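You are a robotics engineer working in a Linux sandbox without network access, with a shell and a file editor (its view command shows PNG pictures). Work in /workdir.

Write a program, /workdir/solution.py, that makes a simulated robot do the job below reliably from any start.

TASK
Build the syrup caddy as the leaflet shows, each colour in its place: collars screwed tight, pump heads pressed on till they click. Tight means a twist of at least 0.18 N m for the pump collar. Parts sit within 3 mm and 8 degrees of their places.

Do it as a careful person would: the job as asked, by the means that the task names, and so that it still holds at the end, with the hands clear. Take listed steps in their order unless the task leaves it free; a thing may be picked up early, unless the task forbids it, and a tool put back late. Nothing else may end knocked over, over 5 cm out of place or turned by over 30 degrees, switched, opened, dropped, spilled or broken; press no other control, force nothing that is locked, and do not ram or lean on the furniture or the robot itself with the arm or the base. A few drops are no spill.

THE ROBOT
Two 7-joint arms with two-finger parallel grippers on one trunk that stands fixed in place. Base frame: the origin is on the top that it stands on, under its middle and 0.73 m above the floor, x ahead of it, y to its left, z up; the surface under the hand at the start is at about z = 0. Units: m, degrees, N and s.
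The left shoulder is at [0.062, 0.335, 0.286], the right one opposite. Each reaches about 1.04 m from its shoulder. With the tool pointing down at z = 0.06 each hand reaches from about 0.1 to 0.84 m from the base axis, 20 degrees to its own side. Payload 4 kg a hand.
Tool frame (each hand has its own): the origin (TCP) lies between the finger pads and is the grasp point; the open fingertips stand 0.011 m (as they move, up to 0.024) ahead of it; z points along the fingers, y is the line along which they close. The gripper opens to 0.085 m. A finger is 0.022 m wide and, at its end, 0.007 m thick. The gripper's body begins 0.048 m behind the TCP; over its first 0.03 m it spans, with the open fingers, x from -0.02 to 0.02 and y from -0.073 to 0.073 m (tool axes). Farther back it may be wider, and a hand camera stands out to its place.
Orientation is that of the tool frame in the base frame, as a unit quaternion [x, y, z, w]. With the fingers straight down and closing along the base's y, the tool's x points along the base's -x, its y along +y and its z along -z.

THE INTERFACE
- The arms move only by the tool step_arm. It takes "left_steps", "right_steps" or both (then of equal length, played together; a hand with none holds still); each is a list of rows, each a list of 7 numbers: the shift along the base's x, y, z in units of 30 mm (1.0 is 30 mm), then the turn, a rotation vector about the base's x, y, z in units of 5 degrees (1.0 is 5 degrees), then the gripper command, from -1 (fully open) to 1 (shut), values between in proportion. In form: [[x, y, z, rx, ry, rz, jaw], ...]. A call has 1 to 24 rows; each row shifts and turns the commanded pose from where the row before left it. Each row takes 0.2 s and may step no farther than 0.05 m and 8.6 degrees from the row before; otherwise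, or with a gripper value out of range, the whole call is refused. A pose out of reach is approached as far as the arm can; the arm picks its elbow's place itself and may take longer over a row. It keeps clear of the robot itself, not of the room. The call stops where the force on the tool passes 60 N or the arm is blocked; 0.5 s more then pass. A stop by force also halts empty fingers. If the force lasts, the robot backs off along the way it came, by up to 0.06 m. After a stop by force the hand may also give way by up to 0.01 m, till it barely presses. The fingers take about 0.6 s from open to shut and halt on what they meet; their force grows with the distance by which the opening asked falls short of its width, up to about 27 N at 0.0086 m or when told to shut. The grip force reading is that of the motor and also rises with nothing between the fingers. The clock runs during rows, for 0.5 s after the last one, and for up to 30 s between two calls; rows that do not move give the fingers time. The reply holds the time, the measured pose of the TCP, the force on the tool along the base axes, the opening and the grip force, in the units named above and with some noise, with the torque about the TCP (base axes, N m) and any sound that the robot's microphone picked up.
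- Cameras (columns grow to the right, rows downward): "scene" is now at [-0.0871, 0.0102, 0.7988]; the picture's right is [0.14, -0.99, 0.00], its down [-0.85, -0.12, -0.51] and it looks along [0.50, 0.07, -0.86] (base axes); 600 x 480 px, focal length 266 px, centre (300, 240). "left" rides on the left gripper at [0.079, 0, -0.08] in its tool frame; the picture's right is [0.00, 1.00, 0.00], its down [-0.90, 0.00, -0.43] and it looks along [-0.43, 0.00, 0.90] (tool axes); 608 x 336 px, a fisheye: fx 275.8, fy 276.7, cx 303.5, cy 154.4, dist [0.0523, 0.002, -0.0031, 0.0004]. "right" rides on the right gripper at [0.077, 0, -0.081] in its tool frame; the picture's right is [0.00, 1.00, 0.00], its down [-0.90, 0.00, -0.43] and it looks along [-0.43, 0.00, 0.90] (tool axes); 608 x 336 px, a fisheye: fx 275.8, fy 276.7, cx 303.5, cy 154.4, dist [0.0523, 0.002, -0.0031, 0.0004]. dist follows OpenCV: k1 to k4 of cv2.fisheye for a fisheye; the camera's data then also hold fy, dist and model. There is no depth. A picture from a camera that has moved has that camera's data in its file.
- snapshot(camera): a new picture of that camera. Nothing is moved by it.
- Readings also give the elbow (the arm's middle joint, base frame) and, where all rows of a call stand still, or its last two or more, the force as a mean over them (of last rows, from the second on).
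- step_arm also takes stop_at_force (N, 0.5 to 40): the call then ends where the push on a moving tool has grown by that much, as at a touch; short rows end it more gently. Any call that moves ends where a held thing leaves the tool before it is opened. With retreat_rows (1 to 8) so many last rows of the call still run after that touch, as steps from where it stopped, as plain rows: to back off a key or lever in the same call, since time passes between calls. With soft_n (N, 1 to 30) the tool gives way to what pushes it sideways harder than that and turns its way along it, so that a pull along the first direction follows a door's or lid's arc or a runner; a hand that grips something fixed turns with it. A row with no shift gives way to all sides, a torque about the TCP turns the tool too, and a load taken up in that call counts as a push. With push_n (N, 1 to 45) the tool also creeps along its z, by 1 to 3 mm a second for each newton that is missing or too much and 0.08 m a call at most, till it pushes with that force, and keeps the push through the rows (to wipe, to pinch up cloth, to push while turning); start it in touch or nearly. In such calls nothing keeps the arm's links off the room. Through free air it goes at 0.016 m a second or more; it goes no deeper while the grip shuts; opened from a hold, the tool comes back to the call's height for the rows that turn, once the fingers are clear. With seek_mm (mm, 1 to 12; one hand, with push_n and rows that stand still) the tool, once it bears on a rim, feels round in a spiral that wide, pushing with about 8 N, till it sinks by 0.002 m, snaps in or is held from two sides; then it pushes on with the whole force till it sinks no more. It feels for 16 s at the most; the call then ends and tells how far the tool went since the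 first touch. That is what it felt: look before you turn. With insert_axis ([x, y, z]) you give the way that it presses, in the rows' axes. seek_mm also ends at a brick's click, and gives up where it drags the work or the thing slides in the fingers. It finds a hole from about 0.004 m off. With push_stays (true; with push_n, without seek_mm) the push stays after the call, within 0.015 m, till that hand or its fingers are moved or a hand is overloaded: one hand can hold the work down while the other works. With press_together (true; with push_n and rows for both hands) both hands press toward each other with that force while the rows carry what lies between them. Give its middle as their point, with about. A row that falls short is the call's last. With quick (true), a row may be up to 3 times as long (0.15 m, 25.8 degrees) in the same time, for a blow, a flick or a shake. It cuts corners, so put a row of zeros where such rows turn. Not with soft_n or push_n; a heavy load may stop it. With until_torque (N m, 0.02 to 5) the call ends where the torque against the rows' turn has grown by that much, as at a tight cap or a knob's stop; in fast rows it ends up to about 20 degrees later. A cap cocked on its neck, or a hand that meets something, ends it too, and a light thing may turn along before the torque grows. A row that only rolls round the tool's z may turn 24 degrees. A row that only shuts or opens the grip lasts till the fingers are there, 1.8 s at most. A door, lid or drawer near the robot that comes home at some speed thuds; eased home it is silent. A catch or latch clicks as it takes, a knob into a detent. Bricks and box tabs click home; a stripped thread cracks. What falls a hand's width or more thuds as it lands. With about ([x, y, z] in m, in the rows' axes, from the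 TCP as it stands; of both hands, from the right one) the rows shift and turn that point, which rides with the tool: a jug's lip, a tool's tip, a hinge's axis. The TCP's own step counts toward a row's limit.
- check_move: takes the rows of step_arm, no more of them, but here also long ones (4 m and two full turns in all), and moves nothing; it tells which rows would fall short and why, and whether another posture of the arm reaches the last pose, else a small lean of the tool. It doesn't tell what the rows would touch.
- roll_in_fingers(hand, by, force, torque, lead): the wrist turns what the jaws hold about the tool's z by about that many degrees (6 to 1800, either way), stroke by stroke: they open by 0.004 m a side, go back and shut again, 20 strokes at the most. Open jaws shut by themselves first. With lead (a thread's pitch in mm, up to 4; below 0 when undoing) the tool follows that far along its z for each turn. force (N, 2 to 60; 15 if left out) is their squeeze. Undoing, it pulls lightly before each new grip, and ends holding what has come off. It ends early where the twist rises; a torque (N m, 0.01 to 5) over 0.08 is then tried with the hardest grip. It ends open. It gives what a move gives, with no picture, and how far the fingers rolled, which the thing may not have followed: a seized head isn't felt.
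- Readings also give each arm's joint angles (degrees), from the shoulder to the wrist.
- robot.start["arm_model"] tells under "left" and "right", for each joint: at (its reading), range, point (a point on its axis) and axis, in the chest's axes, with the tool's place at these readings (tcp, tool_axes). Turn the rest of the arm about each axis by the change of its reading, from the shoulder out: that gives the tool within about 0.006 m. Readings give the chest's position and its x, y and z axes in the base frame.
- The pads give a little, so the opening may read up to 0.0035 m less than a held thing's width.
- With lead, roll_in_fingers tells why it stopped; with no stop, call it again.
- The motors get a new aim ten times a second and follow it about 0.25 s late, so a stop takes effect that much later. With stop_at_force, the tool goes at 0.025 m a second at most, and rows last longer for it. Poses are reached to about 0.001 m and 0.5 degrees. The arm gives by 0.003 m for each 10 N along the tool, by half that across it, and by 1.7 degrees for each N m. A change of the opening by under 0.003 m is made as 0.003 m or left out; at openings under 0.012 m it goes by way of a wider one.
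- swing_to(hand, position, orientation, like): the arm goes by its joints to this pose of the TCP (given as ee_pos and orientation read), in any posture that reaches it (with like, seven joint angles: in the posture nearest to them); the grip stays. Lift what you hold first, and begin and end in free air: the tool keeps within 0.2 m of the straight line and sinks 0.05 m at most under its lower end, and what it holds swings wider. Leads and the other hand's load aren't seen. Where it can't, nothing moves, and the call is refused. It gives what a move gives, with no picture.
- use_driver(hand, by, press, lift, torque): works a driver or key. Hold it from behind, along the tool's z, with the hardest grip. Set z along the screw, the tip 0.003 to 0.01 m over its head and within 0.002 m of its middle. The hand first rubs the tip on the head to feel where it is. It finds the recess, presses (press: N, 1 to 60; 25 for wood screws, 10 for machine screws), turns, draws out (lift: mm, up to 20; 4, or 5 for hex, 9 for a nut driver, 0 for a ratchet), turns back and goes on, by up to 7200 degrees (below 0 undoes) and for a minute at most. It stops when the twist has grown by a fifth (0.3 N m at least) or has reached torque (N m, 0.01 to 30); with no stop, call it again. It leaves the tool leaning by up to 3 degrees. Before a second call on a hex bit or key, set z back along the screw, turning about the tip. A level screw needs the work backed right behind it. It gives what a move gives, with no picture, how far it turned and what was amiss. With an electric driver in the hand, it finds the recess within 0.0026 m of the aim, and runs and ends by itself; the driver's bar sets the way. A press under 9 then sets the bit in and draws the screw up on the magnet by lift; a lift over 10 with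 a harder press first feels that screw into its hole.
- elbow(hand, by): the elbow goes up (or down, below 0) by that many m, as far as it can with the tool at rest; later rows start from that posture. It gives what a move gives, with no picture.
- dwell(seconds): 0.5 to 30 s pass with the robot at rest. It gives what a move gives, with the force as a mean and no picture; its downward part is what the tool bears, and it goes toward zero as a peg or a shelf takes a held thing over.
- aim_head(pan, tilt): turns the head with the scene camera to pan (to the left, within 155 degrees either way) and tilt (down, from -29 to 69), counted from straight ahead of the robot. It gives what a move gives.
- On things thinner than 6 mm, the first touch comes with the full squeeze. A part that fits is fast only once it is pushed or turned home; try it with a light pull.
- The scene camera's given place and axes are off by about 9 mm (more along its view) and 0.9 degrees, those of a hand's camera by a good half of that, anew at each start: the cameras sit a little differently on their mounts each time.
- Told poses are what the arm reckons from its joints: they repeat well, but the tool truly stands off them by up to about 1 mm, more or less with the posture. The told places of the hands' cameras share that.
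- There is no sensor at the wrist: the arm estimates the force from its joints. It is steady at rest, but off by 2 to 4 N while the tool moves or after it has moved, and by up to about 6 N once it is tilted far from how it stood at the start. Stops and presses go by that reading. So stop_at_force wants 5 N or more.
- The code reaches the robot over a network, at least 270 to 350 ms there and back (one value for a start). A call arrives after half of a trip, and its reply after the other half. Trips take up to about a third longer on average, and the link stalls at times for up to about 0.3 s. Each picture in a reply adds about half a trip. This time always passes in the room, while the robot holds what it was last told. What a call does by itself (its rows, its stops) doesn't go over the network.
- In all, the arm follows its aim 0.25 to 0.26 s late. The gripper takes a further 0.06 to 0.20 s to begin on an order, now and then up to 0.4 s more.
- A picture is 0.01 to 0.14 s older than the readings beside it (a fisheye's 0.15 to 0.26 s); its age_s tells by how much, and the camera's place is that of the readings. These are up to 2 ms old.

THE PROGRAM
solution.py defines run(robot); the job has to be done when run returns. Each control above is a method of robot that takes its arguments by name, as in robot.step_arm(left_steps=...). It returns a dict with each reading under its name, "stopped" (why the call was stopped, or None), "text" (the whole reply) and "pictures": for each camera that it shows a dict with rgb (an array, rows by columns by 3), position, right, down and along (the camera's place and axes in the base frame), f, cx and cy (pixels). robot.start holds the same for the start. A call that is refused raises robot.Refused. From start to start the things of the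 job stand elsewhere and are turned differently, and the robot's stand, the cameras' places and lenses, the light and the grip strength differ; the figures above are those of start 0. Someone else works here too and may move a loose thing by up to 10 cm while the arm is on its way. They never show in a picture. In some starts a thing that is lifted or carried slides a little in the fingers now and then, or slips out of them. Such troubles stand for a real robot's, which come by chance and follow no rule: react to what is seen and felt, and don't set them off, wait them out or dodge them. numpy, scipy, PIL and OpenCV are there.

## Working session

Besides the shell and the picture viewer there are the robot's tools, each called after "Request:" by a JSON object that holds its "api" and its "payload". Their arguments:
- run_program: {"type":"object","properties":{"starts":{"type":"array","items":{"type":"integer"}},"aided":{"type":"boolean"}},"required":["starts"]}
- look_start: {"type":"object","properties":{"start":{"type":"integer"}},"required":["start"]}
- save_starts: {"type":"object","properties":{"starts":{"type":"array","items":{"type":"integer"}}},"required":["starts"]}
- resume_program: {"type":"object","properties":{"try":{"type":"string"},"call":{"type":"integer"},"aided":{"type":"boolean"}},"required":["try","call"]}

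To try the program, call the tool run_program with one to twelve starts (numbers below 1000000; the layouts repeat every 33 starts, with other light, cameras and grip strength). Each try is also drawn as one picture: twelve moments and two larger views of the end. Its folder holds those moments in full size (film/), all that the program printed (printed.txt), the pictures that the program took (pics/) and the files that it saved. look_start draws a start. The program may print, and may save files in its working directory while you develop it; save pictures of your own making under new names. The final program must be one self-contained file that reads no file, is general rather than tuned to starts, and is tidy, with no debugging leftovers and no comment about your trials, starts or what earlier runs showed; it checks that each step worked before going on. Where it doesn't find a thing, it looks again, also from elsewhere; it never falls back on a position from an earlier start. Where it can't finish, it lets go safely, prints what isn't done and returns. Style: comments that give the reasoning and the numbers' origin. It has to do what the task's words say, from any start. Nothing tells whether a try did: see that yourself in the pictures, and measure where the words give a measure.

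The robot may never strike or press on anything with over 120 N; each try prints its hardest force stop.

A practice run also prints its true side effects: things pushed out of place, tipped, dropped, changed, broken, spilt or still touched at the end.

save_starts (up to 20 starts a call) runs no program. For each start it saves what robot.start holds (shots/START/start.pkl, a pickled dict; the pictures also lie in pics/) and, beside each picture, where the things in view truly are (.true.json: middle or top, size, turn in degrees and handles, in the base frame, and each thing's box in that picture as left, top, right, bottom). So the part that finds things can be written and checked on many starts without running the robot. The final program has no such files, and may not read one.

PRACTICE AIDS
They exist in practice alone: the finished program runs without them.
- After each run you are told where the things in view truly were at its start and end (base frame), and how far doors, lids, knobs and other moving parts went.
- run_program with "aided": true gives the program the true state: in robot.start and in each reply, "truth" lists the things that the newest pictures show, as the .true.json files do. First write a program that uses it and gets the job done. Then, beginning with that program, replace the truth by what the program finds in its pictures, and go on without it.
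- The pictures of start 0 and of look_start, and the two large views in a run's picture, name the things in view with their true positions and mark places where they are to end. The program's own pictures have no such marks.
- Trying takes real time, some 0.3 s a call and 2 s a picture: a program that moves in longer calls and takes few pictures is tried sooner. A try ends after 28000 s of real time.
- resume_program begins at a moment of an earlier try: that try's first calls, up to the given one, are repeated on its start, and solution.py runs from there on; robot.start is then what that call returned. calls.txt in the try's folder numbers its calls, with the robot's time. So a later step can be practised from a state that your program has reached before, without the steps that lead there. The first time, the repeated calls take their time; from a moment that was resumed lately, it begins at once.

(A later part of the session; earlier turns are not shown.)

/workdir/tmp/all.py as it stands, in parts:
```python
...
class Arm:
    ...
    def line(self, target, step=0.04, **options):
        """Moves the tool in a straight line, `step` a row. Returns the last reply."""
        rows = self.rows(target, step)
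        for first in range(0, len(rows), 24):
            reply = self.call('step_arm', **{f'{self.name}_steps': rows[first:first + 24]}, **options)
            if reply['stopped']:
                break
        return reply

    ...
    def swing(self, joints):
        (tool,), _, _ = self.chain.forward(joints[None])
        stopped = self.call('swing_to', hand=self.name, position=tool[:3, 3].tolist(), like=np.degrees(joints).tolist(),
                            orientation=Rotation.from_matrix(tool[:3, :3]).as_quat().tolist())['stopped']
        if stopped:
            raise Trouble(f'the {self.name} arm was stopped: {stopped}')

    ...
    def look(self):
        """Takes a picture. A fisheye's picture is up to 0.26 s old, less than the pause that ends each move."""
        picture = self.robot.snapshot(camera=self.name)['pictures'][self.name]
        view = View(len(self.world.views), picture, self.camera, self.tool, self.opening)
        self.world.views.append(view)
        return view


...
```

View /workdir/runs/022_start161/film.png

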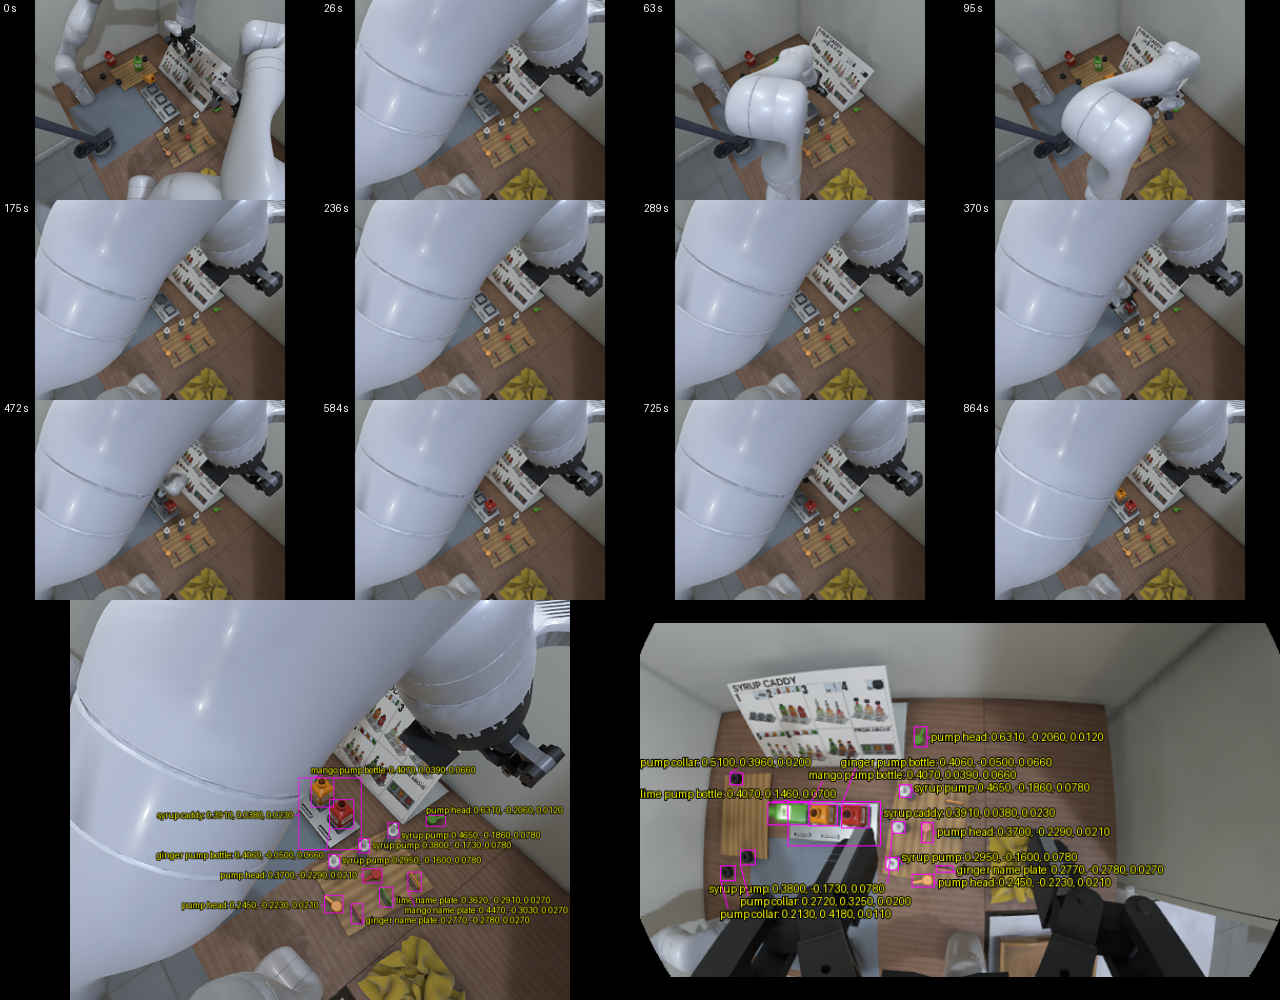

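```bash
cd /workdir && sed -n '1,3p' runs/022_start161/calls.txt; awk 'NR>40 && NR<215' runs/022_start161/calls.txt | tr -s ' ' | sed 's/step_arm/st/;s/snapshot/PIC/;s/swing_to/sw/' | tr '\n' ';' | cut -c1-3500; ls runs/022_start161/pics/*.png | sed 's/.*\///;s/.png//' | tr '\n' ' '; cat runs/022_start161/pics/004_left.json | tr -d ' \n' | cut -c1-700
```

```text
1 8.5 s swing_to
2 12.0 s swing_to
3 12.3 s snapshot
41 136.8 s PIC;42 140.1 s sw;43 140.4 s PIC;44 143.9 s sw;45 144.2 s PIC;46 154.7 s sw;47 155.0 s PIC;48 158.6 s sw;49 158.9 s PIC;50 161.8 s sw;51 162.1 s PIC;52 174.7 s sw;53 175.0 s PIC;54 177.6 s sw;55 177.9 s PIC;56 179.5 s sw;57 179.8 s PIC;58 182.6 s sw;59 182.9 s PIC;60 188.5 s sw;61 188.8 s PIC;62 191.6 s sw;63 191.9 s PIC;64 196.0 s sw;65 196.3 s PIC;66 200.6 s sw;67 200.9 s PIC;68 205.8 s sw;69 206.1 s PIC;70 218.4 s sw;71 218.7 s PIC;72 221.6 s sw;73 221.9 s PIC;74 224.8 s sw;75 225.1 s PIC;76 236.4 s sw;77 244.5 s sw;78 244.8 s PIC;79 247.4 s sw;80 247.7 s PIC;81 249.5 s sw;82 249.8 s PIC;83 252.6 s sw;84 252.9 s PIC;85 258.5 s sw;86 258.8 s PIC;87 261.6 s sw;88 261.9 s PIC;89 266.0 s sw;90 266.3 s PIC;91 270.6 s sw;92 270.9 s PIC;93 275.8 s sw;94 276.1 s PIC;95 289.1 s sw;96 292.3 s sw;97 292.6 s PIC;98 295.7 s sw;99 296.0 s PIC;100 299.5 s sw;101 299.8 s PIC;102 311.8 s sw;103 312.1 s PIC;104 316.6 s sw;105 316.9 s PIC;106 320.4 s sw;107 320.7 s PIC;108 332.7 s st;109 339.3 s sw;110 339.6 s PIC;111 343.5 s st;112 343.8 s PIC;113 347.1 s st;114 350.5 s st;115 351.5 s st;116 353.4 s st;117 356.0 s st;118 356.3 s PIC;119 361.0 s sw;120 366.4 s st;121 366.6 s PIC;122 368.6 s st;123 369.6 s st;124 373.8 s st;125 375.4 s st;126 377.0 s st;127 378.0 s st;128 378.3 s PIC;129 381.4 s st;130 382.6 s st;131 386.2 s sw;132 386.5 s PIC;133 389.9 s st;134 390.3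 s PIC;135 394.1 s st;136 397.4 s st;137 399.1 s st;138 401.8 s st;139 402.1 s PIC;140 407.1 s sw;141 412.5 s st;142 412.8 s PIC;143 416.7 s st;144 417.0 s PIC;145 418.9 s st;146 419.2 s PIC;147 420.9 s st;148 421.9 s st;149 424.2 s st;150 425.9 s st;151 443.5 s st;152 445.3 s st;153 446.7 s st;154 447.0 s PIC;155 451.3 s st;156 453.3 s sw;157 458.7 s st;158 459.0 s PIC;159 460.9 s st;160 463.1 s st;161 464.8 s st;162 472.1 s st;163 473.5 s st;164 475.1 s st;165 475.3 s PIC;166 493.6 s sw;167 497.3 s sw;168 503.6 s st;169 504.6 s st;170 504.9 s PIC;171 507.2 s st;172 509.1 s st;173 510.5 s st;174 512.1 s st;175 512.5 s PIC;176 514.5 s st;177 517.1 s sw;178 517.4 s PIC;179 520.7 s sw;180 521.0 s PIC;181 526.2 s sw;182 526.5 s PIC;183 532.3 s st;184 534.9 s sw;185 535.2 s PIC;186 538.9 s st;187 539.3 s PIC;188 542.2 s st;189 545.6 s st;190 546.6 s st;191 548.5 s st;192 551.2 s st;193 551.5 s PIC;194 554.7 s sw;195 560.1 s st;196 560.4 s PIC;197 562.3 s st;198 563.3 s st;199 565.8 s st;200 567.4 s st;201 583.1 s st;202 584.3 s st;203 585.9 s st;204 586.2 s PIC;205 589.8 s st;206 591.4 s st;207 592.6 s sw;208 592.9 s PIC;209 597.3 s st;210 600.1 s st;211 600.4 s PIC;212 602.1 s st;213 604.8 s st;214 605.0 s PIC;
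000_left 000_right 000_scene 004_left 007_left 009_left 011_left 015_left 017_left 020_left 022_left 025_left 030_right 032_right 035_right 037_right 040_right 042_right 045_right 047_right 050_right 054_left 057_left 059_left 062_left 064_left 066_left 069_left 071_left 073_left 075_left 078_left 080_left 082_left 085_left 087_left 090_left 092_left 094_left 098_right 100_right 103_right 105_right 107_right 109_right 112_right 114_right 116_right 120_left 122_left 124_left 127_left 129_left 131_left 135_left 137_left 144_left 147_left 155_left 159_left 162_left 167_left 171_left 173_left 175_left 184_left 188_left 196_left 202_left 207_left 210_left 212_left 215_left 218_left 220_left 226_left 230_left 239_left 243_left 246_left 249_left 252_left 255_left 259_left 262_left 265_left 268_left 270_left 272_left 276_left 279_left 281_left 288_left 291_left 293_left 296_left 299_left 307_left 309_left 311_left 314_left 316_left 322_left 325_left 335_right 338_right 346_right 348_right 357_right {"position":[0.3199,0.0788,0.2874],"right":[0.178,0.984,0.0019],"down":[0.6642,-0.1216,0.7377],"along":[0.7262,-0.1302,-0.6752],"f":275.8,"cx":303.5,"cy":154.4,"fy":276.7,"dist":[0.0523,0.002,-0.0031,0.0004],"model":"fisheye","age_s":0.179}
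```

```bash
cd /workdir; ls runs | tail -30; wc -l src/*.py; cat runs/022_start161/printed.txt
```

```text
019_start140
019_start141
019_start142
019_start143
020_start144
020_start145
020_start146
020_start147
020_start148
020_start149
020_start150
020_start151
020_start152
020_start153
020_start154
020_start169
021_start136
021_start146
022_start155
022_start156
022_start157
022_start158
022_start159
022_start160
022_start161
022_start162
022_start163
022_start164
022_start165
022_start166
   138 src/p0_geometry.py
   122 src/p1_things.py
   135 src/p2_view.py
   293 src/p3_fit.py
   388 src/p4_world.py
   258 src/p5_arm.py
   306 src/p6_plan.py
   627 src/p7_job.py
  2267 total
Trying again: the lime bottle doesn't go in.
Trying again: the left hand was stopped: stopped in row 14 (left hand): the force on the tool changed by as much as was asked; the commanded pose now lies on the row's line, as far along as the tool got.
Trying again: the left hand was stopped: stopped in row 3 (left hand): the force on the tool changed by as much as was asked; the commanded pose now lies on the row's line, as far along as the tool got.
Trying again: the left hand was stopped: stopped in row 2 (left hand): the force on the tool changed by as much as was asked; the commanded pose now lies on the row's line, as far along as the tool got.
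Trying again: the left hand was stopped: stopped in row 2 (left hand): the force on the tool changed by as much as was asked; the commanded pose now lies on the row's line, as far along as the tool got.
Trying again: the left hand was stopped: stopped in row 2 (left hand): the force on the tool changed by as much as was asked; the commanded pose now lies on the row's line, as far along as the tool got.
Trying again: the left hand was stopped: stopped in row 2 (left hand): the force on the tool changed by as much as was asked; the commanded pose now lies on the row's line, as far along as the tool got.
Trying again: the left hand was stopped: stopped in row 17 (left hand): the force on the tool changed by as much as was asked; the commanded pose now lies on the row's line, as far along as the tool got.
Trying again: the left hand was stopped: stopped in row 3 (left hand): the force on the tool changed by as much as was asked; the commanded pose now lies on the row's line, as far along as the tool got.
Trying again: the left hand was stopped: stopped in row 3 (left hand): the force on the tool changed by as much as was asked; the commanded pose now lies on the row's line, as far along as the tool got.
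Trying again: the caddy isn't where it was.
Stopped: the mango bottle couldn't be built in. Not done: bottle (mango), pump (lime), pump (mango), pump (ginger), collar (lime), collar (mango), collar (ginger), head (lime), head (mango), head (ginger), plate (lime), plate (mango), plate (ginger)
```

```bash
cd /workdir; cat src/p7_job.py
```

```text
# ----------------------------------------------------------------------------------------- the job

# The left hand's survey poses (x, y, z, yaw, pitch); the right hand takes their mirror images. They cover its
# half of the top from several sides, and most of them show the leaflet, whose print the calibration feeds on.
SURVEY = [(0.42, 0.06, 0.24, -10, 22), (0.40, 0.10, 0.27, 0, 0), (0.33, 0.03, 0.23, -15, -12),
          (0.42, 0.29, 0.30, 10, 0), (0.45, 0.00, 0.26, 55, 10), (0.33, 0.22, 0.29, 95, 0),
          (0.36, 0.30, 0.29, 170, 0), (0.30, 0.08, 0.27, -170, 0), (0.42, 0.20, 0.27, -65, 5)]

# How far each kind goes into or over its counterpart (mm), and how far above that it stops for a picture:
# high enough for the camera to see past it.
DEPTH = {'bottle': 32, 'pump': 96, 'collar': 46, 'head': 10, 'plate': 9}
HOVER = {'bottle': 15, 'pump': 15, 'collar': 35, 'head': 35, 'plate': 20}
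# The push that it gets (N), and how far above its place it may stop (mm): its own weight then takes it home.
PUSH = {'bottle': 15, 'pump': 8, 'collar': 8, 'head': 20, 'plate': 8}
SHORT = {'bottle': 15, 'pump': 15, 'collar': 4, 'head': 7, 'plate': 3.5}
UNSEEN = 7 * MM         # a slide along the fingers up to this long looks much like none
THREAD = 9 * MM         # three turns of 3 mm
LOOSE = {'collar': THREAD, 'head': 6 * MM}      # how much higher these sit till they are made fast
TIGHT = 0.28            # N m: the 0.18 that is asked for and a margin for the wrist's estimate

# Slack of a held part along the tool's axes. One picture tells depth and lean poorly, and the grasp tells them well.
AS_GRASPED = (1.5, 1, 0.7, 1, 1.5, 4)
SLID = (3, 0.7, 4, 1.5, 10, 8)      # the pads leave a part free in their own plane,
ROCKED = (3, 1.5, 4, 4, 8, 6)       # and a bottle can also rock on its round shoulder


def nearest_alike(kind, pose, former):
    """Of the poses that the part's symmetry makes alike, the one nearest to a former pose."""
    between = pose[:3, :3].T @ former[:3, :3]
    angle = np.degrees(np.arctan2(between[1, 0] - between[0, 1], between[0, 0] + between[1, 1]))
    step = 360 / SYMMETRY[kind] if SYMMETRY[kind] < 24 else 0.01
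    return pose @ turn('z', step * round(angle / step))


class Job:
    def __init__(self, robot):
        self.world, readings = World(), dict(robot.start)
        self.arms = left, right = [Arm(name, robot, readings, self.world) for name in ('left', 'right')]
        left.other, right.other = right, left
        self.planner = Planner(self.world, self.arms)
        self.parts = []
        # The robot's own fixed parts: the two shoulder columns and the scene camera's pole between them.
        self.world.things += [rod(arm.chain.shoulder * (1, 1, 0), arm.chain.shoulder, 100) for arm in self.arms]
        self.world.things.append(rod(np.zeros(3), np.array([-0.06, 0, 0.9]), 100))

    # ------------------------------------------------------------------------------------ finding

    def survey(self, arm, aside=0):
        """Takes a picture from each survey pose, turned `aside` by so many degrees."""
        arm.other.rest()
        arm.rise()
        views = []
        for x, y, z, yaw, pitch in SURVEY:
            with contextlib.suppress(Barred):
                arm.travel(arm.raised(tool_pose(x, y * arm.side, z, yaw * arm.side + aside, pitch)))
                views.append(self.look(arm))
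        return views

    def study_leaflet(self):
        """Calibrates the cameras and reads the leaflet; if that fails, it tries again from other sides."""
        for aside in (0, 20, -20):
            try:
                self.world.read_leaflet(np.concatenate([calibrate(self.survey(arm, aside)) for arm in self.arms]))
                return
            except Trouble as trouble:
                print(f'Looking again: {trouble}.')
        raise Trouble("the leaflet can't be read")

    def learn_room(self):
        world = self.world
        self.study_leaflet()
        world.map_room()
        world.caddy = Thing('caddy', 'metal')
        self.parts = [Thing(kind, {'pump': 'white', 'collar': 'black'}.get(kind, colour), seat=seat_of(kind, place))
                      for kind in SEATS for place, colour in enumerate(world.order)]
        # The big things come first, so that it is known what they hide.
        by_size = 'bottle', 'pump', 'head', 'plate', 'collar'
        for thing in [world.caddy] + sorted(self.parts, key=lambda part: by_size.index(part.kind)):
            thing.sure = self.recognise(thing) > 0.45
            if thing.pose is not None and in_holder(thing, thing.pose):
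                world.things.append(Thing(HOLDERS[thing.kind], 'grey', upright(thing.pose)))

    def recognise(self, thing, anyhow=False, near=None):
        """Gives the thing the pose that best fits the pictures since it last moved; returns how well it fits."""
        world = self.world
        if thing in world.things:
            world.things.remove(thing)
        views = world.views[thing.since:]
        found = [world.find_caddy(thing, views) if thing is world.caddy
                 else world.find_part(thing, views, anyhow, near)]
        if thing.pose is not None and thing is not world.caddy:
            # A part that has slipped may have dropped back into its holder, or into its place.
            feet = world.empty_holders(thing) + [moved(world.caddy.pose @ thing.seat, LOOSE.get(thing.kind, 0.0) * UP)]
            found += [world.fit_standing(thing, foot, views)
                      for foot in feet if norm((foot - thing.pose)[:2, 3]) < 0.06]
            found.append(world.doubted(thing, *world.refit(thing, views), views))
        pose, share = max(found, key=lambda one: one[1])
        if pose is not None:
            self.place(thing, pose)
            world.things.append(thing)
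        return share

    def place(self, thing, pose):
        """Notes a new pose. What is built into the caddy goes with it."""
        if thing is self.world.caddy and thing.pose is not None:
            for part in self.parts:
                if part.built:
                    part.pose = pose @ inverse(thing.pose) @ part.pose
        thing.pose = pose

    def lose(self, thing):
        thing.sure, thing.since = False, len(self.world.views)

    def look(self, arm):
        """Takes a picture, and notes loose parts that are no longer where it should show them."""
        view = arm.look()
        if arm.held is not None:
            view.cover(arm.held)
        for part in self.parts:
            loose = part.sure and not part.built and not self.holder_of(part)
            if loose and part.kind != 'pump' and view.number > part.found + 2:      # a pump is too thin to tell
                inside = [part.middle + out * (part.corners - part.middle) for out in (0.5, 0.85)]
                probes = carry(part.pose, np.concatenate(inside))
                pixels = view.project(probes)
                shown = (view.read(view.clear, pixels) > 0) & ~self.world.screens(part).hide(probes, view.eye)
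                in_plain_view = norm(part.centre - view.eye) < 0.35 and shown.mean() > 0.7
                if in_plain_view and view.read(view.mask(part.colour), pixels[shown]).mean() < 15:
                    part.sure, part.since = False, view.number
        return view

    def holder_of(self, part):
        return next((arm for arm in self.arms if arm.held is part), None)

    def lookers(self, y):
        """The arms to look with, the nearer first. An arm with a load looks itself rather than wait high up."""
        return [arm for arm in self.arms if arm.held is not None] or sorted(self.arms, key=lambda arm: -arm.side * y)

    def look_at(self, spot):
        """Three pictures of a spot from as different sides as can be reached."""
        world = self.world
        for arm in self.lookers(spot[1]):
            tools = np.array([tool_pose(0, 0, 0, yaw, pitch)
                              for yaw in range(0, 360, 20) for pitch in (-20, 0, 15, 30)])
            # This ray, in the tool's frame, passes well above the fingertips in the picture.
            eye, ray = np.array([0.079, 0, -0.08]), tools[:, :3, :3] @ np.array([-0.25, 0, 0.97])
            tools = moved(tools, spot - 0.22 * ray - carry(tools, eye[None])[:, 0])
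            tools = moved(tools, ray * ((arm.raised(tools) - tools)[:, 2, 3] / ray[:, 2])[:, None])
            joints, room = arm.chain.solve(tools)
            balls = np.concatenate([arm.chain.balls(joints)[1], carry_balls(tools, arm.load())], 1)
            obstacles = [thing for thing in world.things if thing is not arm.held] + arm.other.parked
            screens = Screens([thing for thing in world.things if thing.distance(spot) > 0.02])
            eyes = carry(tools, eye[None])[:, 0]
            worth = np.array([-9.0 if screens.hide(spot[None], one)[0] else -2 * norm(one - spot) for one in eyes])
            worth[(room < 5) | (world.clearance(balls, obstacles) < 0.02)] = -9
            if np.sum(worth > -9) < 3:
                continue
            arm.other.rest()
            arm.rise()
            earlier = [spot - view.eye for view in world.views[-3:] if norm(spot - view.eye) < 0.35] or [-UP]
            first = len(world.views)
            for _ in range(6):
                novelty = np.min([angle_between(ray, one) for one in earlier], 0).clip(None, 50) / 40
                best = np.argmax(worth + novelty - 0.1 * np.abs(joints - arm.joints).max(1))
                if worth[best] == -9 or len(world.views) == first + 3:
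                    break
                worth[best] = -9
                earlier.append(ray[best])
                with contextlib.suppress(Barred):
                    arm.travel(tools[best])
                    self.look(arm)
            return

    def find(self, thing):
        """Looks for a thing where it is thought to be, then all over the top, and last wherever it seems to be."""
        share, last = 0.0, None if thing.pose is None else thing.centre
        surveyors = self.lookers(0 if thing.pose is None else thing.pose[1, 3])
        for count, surveyor in enumerate([None, None, *surveyors, None]):
            if surveyor:
                self.survey(surveyor)
                self.recognise(thing)
            if thing.pose is not None:
                spot = thing.centre * (1, 1, 0) + min(thing.centre[2], 0.04) * UP
                self.look_at(spot)
                share = self.recognise(thing, True, last if count < 2 else None)
                if share > (0.3 if thing.kind == 'plate' else 0.4) and norm((thing.centre - spot)[:2]) < 0.08:
                    break
        thing.sure = share > 0.3
        if not thing.sure:
            raise Trouble(f"the {thing} can't be found")
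        thing.found = len(self.world.views)

    def find_missing(self):
        for thing in [self.world.caddy] + self.parts:
            if not thing.sure:
                self.find(thing)

    def confirm(self, part, view):
        """Refines a part's pose with a close picture. False if it isn't there."""
        world = self.world
        screens = world.screens(part)
        if in_holder(part, part.pose):
            pose, _ = world.fit_standing(part, upright(part.pose), world.views[part.since:])
            pose, share = fit(part, pose, [view], screens, (3, 3, 0.3, 0.5, 0.5, 4), (5, 3, 2, 2))
        else:
            seen, share = fit(part, part.pose, [view], screens, (5, 5, 1, 3, 3, 10))
            if share < 0.2 or norm(carry(seen, part.middle) - part.centre) > 10 * MM:
                return False
            views = world.views[part.since:]
            pose, _ = max(world.fit_at(part, part.centre, views), world.refit(part, views), key=lambda one: one[1])
            # The other pictures settle how it rests; this one shares the hand's own error and settles where.
            pose, share = fit(part, pose, [view], screens, (3, 3, 0.3, 0.5, 0.5, 5), (3, 3, 2, 2))
        if share > 0.2:
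            part.pose = nearest_alike(part.kind, pose, part.pose)
        return share > 0.2

    def measure_held(self, arm):
        """Takes a picture and finds from it how the part sits in the fingers, where it may have slid or swung."""
        part, view, bare = arm.held, arm.look(), Screens([])
        pose, share = fit(part, part.pose, [view], bare, AS_GRASPED, (8, 5, 3, 2, 2), arm.tool)
        slack = ROCKED if part.kind == 'bottle' else SLID
        other, better = search(part, part.pose, view, bare, slack, arm.tool)
        if better < 0.5 or share < 0.35:
            pads = shift(z=0.01)
            starts = [moved(arm.tool @ pads @ turn('y', swung) @ inverse(pads) @ inverse(arm.grasp), -slid * UP)
                      for slid in (0, 0.007, 0.014, 0.021) for swung in (-30, -16, -8, 0, 8, 16, 30)]
            others = [search(part, start, view, bare, slack, arm.tool, 2) for start in starts]
            other, better = max([(other, better)] + others, key=lambda one: one[1])
        # Even on a part that hasn't moved the free fit gains up to 0.3, by drifting up to 5 mm along the line of sight.
        distance, angle = apart(nearest_alike(part.kind, other, pose), pose)
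        if better > max(share + 0.2, 0.45 if share > 0.15 else 0) and (share < 0.3 or distance > UNSEEN or angle > 9):
            pose, share = other, better
        if part.kind == 'head' and share > 0.3 and arm.width > 15 * MM:     # a finger may have pushed the spout aside
            pose = turned_to_spout(part.placed(pose), [view], bare)
            pose, share = fit(part, pose, [view], bare, (0.3, 0.3, 0.3, 0.3, 0.3, 4), (3, 2), arm.tool)
        if share > 0.15:
            part.pose, arm.grasp = pose, inverse(pose) @ arm.tool
        view.cover(part)
        return view

    def measure_seat(self, part, view):
        """The pose that the part is to take, from a close picture of what it goes into or onto."""
        world, caddy = self.world, self.world.caddy
        screens = world.screens(caddy, part)
        pose, share = fit(caddy, caddy.pose, [view], screens, (3, 3, 0.3, 0.1, 0.1, 1.5), (5, 3, 2, 1.5, 1.5))
        if share > 0.22 and norm((pose - caddy.pose)[:3, 3]) < 6 * MM:
            self.place(caddy, moved(pose, (caddy.pose - pose)[2, 3] * UP))      # it can only slide
        elif view.number > caddy.found + 3:     # if it has only just been found, this picture shows too little of it
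            self.lose(caddy)
            raise Trouble("the caddy isn't where it was")
        goal = caddy.pose @ part.seat
        # A bottle has a millimetre of play in its socket, and a pump as much in the neck: follow them upward.
        for kind in {'pump': ['bottle'], 'collar': ['bottle', 'pump'], 'head': ['collar', 'pump']}.get(part.kind, ()):
            below = self.part_at(kind, part)
            shown = Thing('stem', 'white') if kind == 'pump' else below
            start = moved(caddy.pose @ below.seat, (goal - caddy.pose @ part.seat)[:3, 3])
            pose, share = fit(shown, start, [view], world.screens(below, part), (1, 1, 0.3, 0.5, 0.5, 1), (3, 3, 2, 2))
< truncated lines 259-331 >
...           raise Trouble(f"the fingers didn't close on the {part} as they should")
        except Trouble:
            arm.grip(grasp.width + GAP)
            arm.go(start, within=10 * MM, step=0.015)
            raise
        # The pads have centred the part; along them it is still where it was seen.
        off = carry(inverse(tool), arm.tool[:3, 3]) * (1, 0, 1)
        arm.held, arm.grasp, arm.width, arm.mishaps, part.sure = part, grasp.pose @ shift(*off), arm.opening, 0, True

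    def let_go(self, arm):
        part, arm.held = arm.held, None
        self.lose(part)
        arm.grip(max(arm.width, 6 * MM) + GAP)
        arm.go(arm.tool @ shift(z=-BACK), within=5 * MM, step=0.015)
        part.sure = True

    def hover(self, arm, pose):
        """Brings the held part to a pose and returns a picture from there. If it has slid, that is put right first."""
        for _ in range(3):
            self.come_over(arm, pose @ arm.grasp)
            view = self.measure_held(arm)
            distance, angle = apart(arm.held.pose, pose)
            if distance < 6 * MM and angle < 6:
                break
        return view

    def lower(self, arm, pose, depth, force):
        """Lowers the held part over the last `depth` to a pose, or till it touches."""
        tool = pose @ arm.grasp
        arm.go(moved(tool, (depth + 6 * MM) * UP), within=MM, step=0.006, stop_at_force=12)
        # A push on a chamfer shifts the part toward the hole, so the next one may get further.
        for _ in range(3):
            before = arm.tool[2, 3]
            stopped = arm.line(moved(tool, -3 * MM * UP), step=0.0025, stop_at_force=force)['stopped']
            if not stopped or before - arm.tool[2, 3] < MM or (arm.tool - tool)[2, 3] < 4 * MM:
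                break

    def insert(self, arm, pose, building):
        """Puts the held part into or onto its counterpart and lets go. On a miss it feels round, then looks again."""
        part = arm.held
        depth, short = DEPTH[part.kind] * MM, SHORT[part.kind] * MM
        rest = THREAD * UP * (part.kind == 'collar')
        for spiral in (4, 6):
            view = self.hover(arm, moved(pose, rest + (depth + HOVER[part.kind] * MM) * UP))
            if building:
                pose = nearest_alike(part.kind, self.measure_seat(part, view), pose)
            aim = moved(pose, rest)
            self.lower(arm, aim, depth, 6 if part.kind == 'head' else PUSH[part.kind])
            felt = False
            if part.kind == 'head' or (part.pose - aim)[2, 3] > short:
                reply = arm.feel_in(PUSH[part.kind], spiral)
                part.fast, felt = 'snap' in str(reply.get('heard')), 'sank' in (reply['stopped'] or '')
            # Where the hand felt it go in, the part may be as much lower as it can slide in the fingers unseen.
            if part.fast or (part.pose - aim)[2, 3] < short + UNSEEN * felt or part.kind == 'head' and self.sticks(arm):
                self.let_go(arm)
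                part.pose = aim
                return
            arm.go(moved(aim @ arm.grasp, (depth + 8 * MM) * UP), within=10 * MM, step=0.006)
        arm.mishaps += 1
        if building:
            self.lose(self.world.caddy)
        raise Trouble(f"the {part} doesn't go in")

    def sticks(self, arm):
        """Whether a head that stopped high is on its stem all the same. If so, the bottle follows a short lift."""
        start, lift = arm.tool, (DEPTH['head'] + 2) * MM * UP
        arm.go(moved(start, lift), within=2 * MM, step=0.003)
        view = arm.look()
        view.cover(arm.held)
        below = [self.part_at(kind, arm.held) for kind in ('bottle', 'collar')]
        screens = self.world.screens(arm.held, self.part_at('pump', arm.held), *below)
        stayed, rose = (sum(fit(part, moved(part.pose, by), [view], screens, (1, 1, 1, 1, 1, 1), (3, 3, 2, 2))[1]
                            for part in below) for by in (0 * lift, lift))
        if rose > stayed:
            arm.line(start, step=0.002, stop_at_force=8)
        return rose > stayed

    def press_head(self, arm, head):
        """Presses a head that sits loose on its stem with the shut fingertips, which can't slide as a grip does."""
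        tools = spins(head.pose, 24) @ tool_pose(0, 0, 0.023 + 0.024)  # the head's height and the fingertips' reach
        tool = tools[self.planner.rate(arm, head, moved(tools, 0.01 * UP), np.zeros(len(tools))).argmin()]
        arm.make_ready(0)
        self.come_over(arm, moved(tool, 0.02 * UP))
        reply = arm.line(moved(tool, -0.014 * UP), step=0.002, stop_at_force=34)
        head.fast = 'snap' in str(reply.get('heard'))
        # The snap may have gone unheard; but a head that bears this push at its place is on.
        head.fast |= bool(reply['stopped']) and (arm.tool - tool)[2, 3] < 2.5 * MM
        arm.go(moved(tool, BACK * UP), within=5 * MM, step=0.015)
        if not head.fast:
            raise Trouble(f"the {head} doesn't snap on")

    def tighten(self, arm, collar):
        """Rolls the collar down its thread till the wrist feels the twist."""
        tools = spins(collar.pose, 24) @ grasps_of('collar')[0].pose
        joints, room = arm.chain.solve(tools)
        tool = tools[np.argmin(np.abs(joints[:, 6]) + 9 * (room < 5))]      # each stroke turns the wrist by 120 degrees
        arm.make_ready(36 * MM + GAP)
        self.come_over(arm, tool @ shift(z=-BACK))
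        view = self.look(arm)
        pose, share = fit(collar, collar.pose, [view], self.world.screens(collar), (2, 2, 1, 1, 1, 1), (5, 3, 2, 2))
        if share < 0.2:
            collar.sure = False
            raise Trouble("the collar isn't on its neck")
        tool[:2, 3] = pose[:2, 3]
        arm.go(tool @ shift(z=-BACK), within=MM)
        arm.go(tool, within=MM, step=0.004, stop_at_force=9)
        rolled = 0.0
        while rolled < 2200 and not collar.fast:
            reply = arm.call('roll_in_fingers', hand=arm.name, by=1200, force=20, torque=TIGHT, lead=3)
            rolled, collar.fast = rolled + max(reply['fingers rolled'], 100), 'torque' in (reply['stopped'] or '')
        self.lose(collar)
        arm.go(arm.tool @ shift(z=-BACK), within=5 * MM, step=0.015)
        if not collar.fast:
            raise Trouble("the collar doesn't get tight")
        collar.pose, collar.sure = self.world.caddy.pose @ collar.seat, True

    def set_down(self, arm, pose):
        part = arm.held
        if in_holder(part, pose):
            self.insert(arm, pose, False)
        else:
            self.hover(arm, moved(pose, 0.03 * UP))
            self.lower(arm, pose, 4 * MM, 6)
            if (part.pose - pose)[2, 3] > 8 * MM:
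                raise Trouble(f'something is in the way of the {part}')
            self.let_go(arm)
            part.pose = pose
        self.look(arm)

    def get_rid(self, arm):
        """Frees the hand: on a stage if that can be done, else by laying the part down however it is held."""
        part = arm.held
        try:
            arm.rise()
            self.measure_held(arm)
            self.set_down(arm, self.planner.to_go_on(arm, afresh=True)[1])
        except Trouble:
            if arm.held is not None:
                tool = self.planner.to_be_rid(arm)
                self.come_over(arm, moved(tool, 0.04 * UP))
                arm.line(moved(tool, -0.01 * UP), step=0.0025, stop_at_force=7)
                self.let_go(arm)
                part.sure = False

    def hand_over(self, giver, grasp):
        part, taker = giver.held, giver.other
        pose = self.planner.meeting(giver, grasp)
        taker.rest()
        giver.rise()
        giver.travel(pose @ giver.grasp)
        self.measure_held(giver)
        tool = part.pose @ grasp.pose
        taker.make_ready(grasp.width + GAP)
        taker.travel(tool @ shift(z=-1.5 * BACK))
        self.take(taker, part, grasp, tool)
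        self.let_go(giver)
        giver.go(giver.tool @ shift(z=-0.5 * BACK), within=10 * MM)
        giver.rest()
        self.measure_held(taker)

    def is_at_place(self, part, high=0.0):
        """Whether the part is in or on its counterpart, or up to `high` above that.

        There it is held to a millimetre or so; the 5 mm and 10 degrees only allow for the pictures' error.
        """
        goal = self.world.caddy.pose @ part.seat
        goal = moved(goal, np.clip((part.pose - goal)[2, 3], 0, high) * UP)
        distance, angle = apart(nearest_alike('collar' if part.kind == 'head' else part.kind, part.pose, goal), goal)
        return distance < 5 * MM and angle < 10 and not self.holder_of(part)

    def bring(self, part):
        """Takes the part and gets it to its place, if need be by way of a stage or of the other hand."""
        for _ in range(5):
            arm = self.holder_of(part) or self.pick(part)
            self.find_missing()
            way, target = self.planner.to_go_on(arm)
            if way == 'build':
                self.insert(arm, target, True)
                return arm
            (self.hand_over if way == 'pass' else self.set_down)(arm, target)
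        raise Trouble(f"the {part} doesn't get to its place")

    def check(self, part, view):
        """Measures a part that has been let go at its place."""
        before = self.world.caddy.pose
        self.measure_seat(part, view)
        if not part.built:      # it may have dragged the caddy along
            part.pose = self.world.caddy.pose @ inverse(before) @ part.pose
        if part.kind == 'head':
            part.pose = turned_to_spout(part, self.world.views[part.since:], self.world.screens(part))
        shown = Thing('pump', 'white', shape=part.shape[3:]) if part.kind == 'pump' else part
        pose, share = fit(shown, part.pose, [view], self.world.screens(part), (2, 2, 1, 2, 2, 6), (5, 3, 2, 2))
        if share > 0.2:
            part.pose = pose
        if share < 0.2 or not self.is_at_place(part, 0.0 if part.fast else LOOSE.get(part.kind, 0.0)):
            part.sure = False
            raise Trouble(f"the {part} doesn't seem to sit right")

    def aim_spout(self, arm, head):
        """Turns a head on its stem till the spout points over the slot."""
        goal = self.world.caddy.pose @ head.seat
        goal[:3, 3] = head.pose[:3, 3]
        grasps = [grasp for grasp in grasps_of('head') if grasp.style[:2] == (0, 0)]
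        tools, widths = np.array([grasp.pose for grasp in grasps]), np.array([grasp.width for grasp in grasps])
        costs = sum(self.planner.rate(arm, head, pose @ tools, widths) for pose in (head.pose, goal))
        grasp = grasps[np.argmin(costs + [grasp.cost for grasp in grasps])]
        arm.make_ready(grasp.width + GAP)
        self.come_over(arm, head.pose @ grasp.pose @ shift(z=-BACK))
        self.take(arm, head, grasp, head.pose @ grasp.pose)
        try:
            arm.go(goal @ grasp.pose)
        finally:
            self.let_go(arm)

    def build_in(self, part):
        """Goes on from wherever the part is now."""
        self.find_missing()
        arm = self.lookers(self.world.caddy.pose[1, 3])[0]
        if not self.is_at_place(part, LOOSE.get(part.kind, 0.0)):
            arm = self.bring(part)
            self.check(part, self.look(arm))
        part.fast &= self.is_at_place(part)
        if part.kind in LOOSE and not part.fast:
            (self.tighten if part.kind == 'collar' else self.press_head)(arm, part)
            self.check(part, self.look(arm))
        if part.kind == 'head' and apart(part.pose, self.world.caddy.pose @ part.seat)[1] > 5:
            self.aim_spout(arm, part)
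            self.check(part, self.look(arm))
            return
        part.built = True

    def review(self):
        """Looks at the finished caddy from three sides; a part that doesn't show at its place counts as not built."""
        world, first = self.world, len(self.world.views)
        self.look_at(world.caddy.pose[:3, 3] + 0.07 * UP)
        views = world.views[first:]
        for part in self.parts if views else ():
            if part.kind != 'pump':     # little shows of a pump, but its head sits on it
                share = max(fit(part, part.pose, [view], world.screens(part), (3, 3, 1, 1, 1, 3), (5, 3, 2, 2))[1]
                            for view in views)
                if share < 0.15:
                    part.built, part.sure, part.since = False, False, first
                elif part.kind == 'head':
                    part.pose = turned_to_spout(part, views, world.screens(part))
                    part.built = apart(part.pose, world.caddy.pose @ part.seat)[1] < 7

    def build(self):
        """The leaflet's steps in their order. Within a step the order is free, so a part that is hemmed in can wait."""
        self.learn_room()
        # The middle comes last: while its slot is empty, a plate can pass through it from one arm to the other.
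        queue = [self.parts[first + place] for first in range(0, len(self.parts), 3) for place in (2, 0, 1)]
        tries, reviewed = dict.fromkeys(queue, 0), False
        while not (reviewed and all(part.built for part in queue)):
            waiting = [part for part in queue if not part.built]
            part = waiting[0] if waiting else None
            if part is not None:
                tries[part] += 1
            try:
                for arm in self.arms:
                    if arm.held is not None and (arm.held is not part or arm.mishaps > 1):
                        self.get_rid(arm)
                if part is None:
                    reviewed = True
                    self.review()
                else:
                    self.build_in(part)
            except Trouble as trouble:
                print(f'Trying again: {trouble}.')
                for arm in self.arms:
                    arm.mishaps += 1
                if isinstance(trouble, NoWay) and part is not None and not self.holder_of(part):
                    queue.sort(key=lambda other: (list(SEATS).index(other.kind), other is part))
                    part.sure, self.planner.bold = False, tries[part] > 1
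            if part is not None and not part.built and tries[part] > 9:
                raise Trouble(f"the {part} couldn't be built in")
            self.planner.bold &= part is not None and not part.built

    def clear_hands(self):
        for arm in sorted(self.arms, key=lambda arm: arm.held is None):
            try:
                if arm.held is not None:
                    self.get_rid(arm)
                arm.rest()
            except Trouble as trouble:
                print(f'While clearing the hands: {trouble}.')


def run(robot):
    job = Job(robot)
    try:
        job.build()
        print('The caddy is built.')
    except Trouble as trouble:
        missing = [f"{part.kind} ({job.part_at('bottle', part).colour})" for part in job.parts if not part.built]
        print(f'Stopped: {trouble}. Not done:', ', '.join(missing) or 'the whole job')
    finally:
        job.clear_hands()
```

```bash
cd /workdir; sed -n 255,335p src/p7_job.py
```

```text
            below = self.part_at(kind, part)
            shown = Thing('stem', 'white') if kind == 'pump' else below
            start = moved(caddy.pose @ below.seat, (goal - caddy.pose @ part.seat)[:3, 3])
            pose, share = fit(shown, start, [view], world.screens(below, part), (1, 1, 0.3, 0.5, 0.5, 1), (3, 3, 2, 2))
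            if share > 0.25:
                goal[:2, 3] = carry(pose, shown.corners[-1, 2] * UP)[:2]
            elif kind == 'bottle' and part.kind == 'pump' and share < 0.2:
                below.built = False
                self.lose(below)
                raise Trouble(f"the {below} isn't in its socket")
        return goal

    def part_at(self, kind, neighbour):
        """The part of that kind that belongs to the same bottle."""
        return next(part for part in self.parts if part.kind == kind and part.seat[0, 3] == neighbour.seat[0, 3])

    # ----------------------------------------------------------------------------------- handling

    def fly_to(self, arm, tool):
        """Brings the hand to free air above a pose."""
        arm.other.rest()
        if norm((tool - arm.tool)[:2, 3]) > 0.01 or apart(tool, arm.tool)[1] > 10:
            arm.rise()
            arm.travel(arm.raised(tool))

    def come_over(self, arm, tool):
        """Brings the hand down to a pose from above, feeling for anything that isn't expected there."""
        self.fly_to(arm, tool)
        arm.go(tool, within=3 * MM, step=0.006, stop_at_force=12)

    def pick(self, part):
        for _ in range(6):
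            self.find_missing()
            arm, grasp = self.planner.to_pick(part)
            planned = part.pose
            arm.make_ready(grasp.width + GAP)
            # Someone may have moved things meanwhile: look before going down among them, and again from near by.
            self.fly_to(arm, planned @ grasp.pose @ shift(z=-BACK))
            self.look(arm)
            if not all(other.sure for other in self.parts):
                continue
            self.come_over(arm, planned @ grasp.pose @ shift(z=-BACK))
            view = self.look(arm)
            if not self.confirm(part, view):
                part.sure, part.since = False, view.number
                self.planner.failed.append(planned @ grasp.pose)
                continue
            part.sure, tool = True, part.pose @ grasp.pose
            if apart(part.pose, planned)[1] > 12 or not all(other.sure for other in self.parts) \
                    or self.planner.rate(arm, part, tool[None], np.array([grasp.width]), measured=True)[0] == np.inf:
                continue
            for holder in self.world.things:
                if holder.kind == HOLDERS.get(part.kind) and norm((holder.pose - part.pose)[:3, 3]) < 0.01:
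                    holder.pose = upright(part.pose)
            self.planner.failed.append(tool)
            self.lose(part)
            arm.go(tool @ shift(z=-BACK), within=1.5 * MM)
            self.take(arm, part, grasp, tool)
            self.planner.failed.pop()
            arm.rise(0.02)
            self.measure_held(arm)
            return arm
        raise Trouble(f"the {part} doesn't keep still for a grasp")

    def take(self, arm, part, grasp, tool):
        """Goes in along the fingers and shuts them. If that doesn't work, it comes out the same way."""
        start = arm.tool
        try:
            arm.go(tool, within=MM, step=0.004, stop_at_force=9)
            if grasp.feel:
                arm.grip(grasp.width + 7 * MM)
                arm.line(tool @ shift(z=grasp.feel), step=0.001, stop_at_force=5)
            arm.grip(0)
            # The pads give by up to 3.5 mm. A bottle is 4 mm narrower below its shoulder, a slanting plate wider.
            least, most = {'bottle': (-8, 3), 'plate': (-4, 5)}.get(part.kind, (-4, 3))
            if not max(grasp.width + least * MM, MM) < arm.opening < grasp.width + most * MM:
                raise Trouble(f"the fingers didn't close on the {part} as they should")
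        except Trouble:
            arm.grip(grasp.width + GAP)
            arm.go(start, within=10 * MM, step=0.015)
            raise
```

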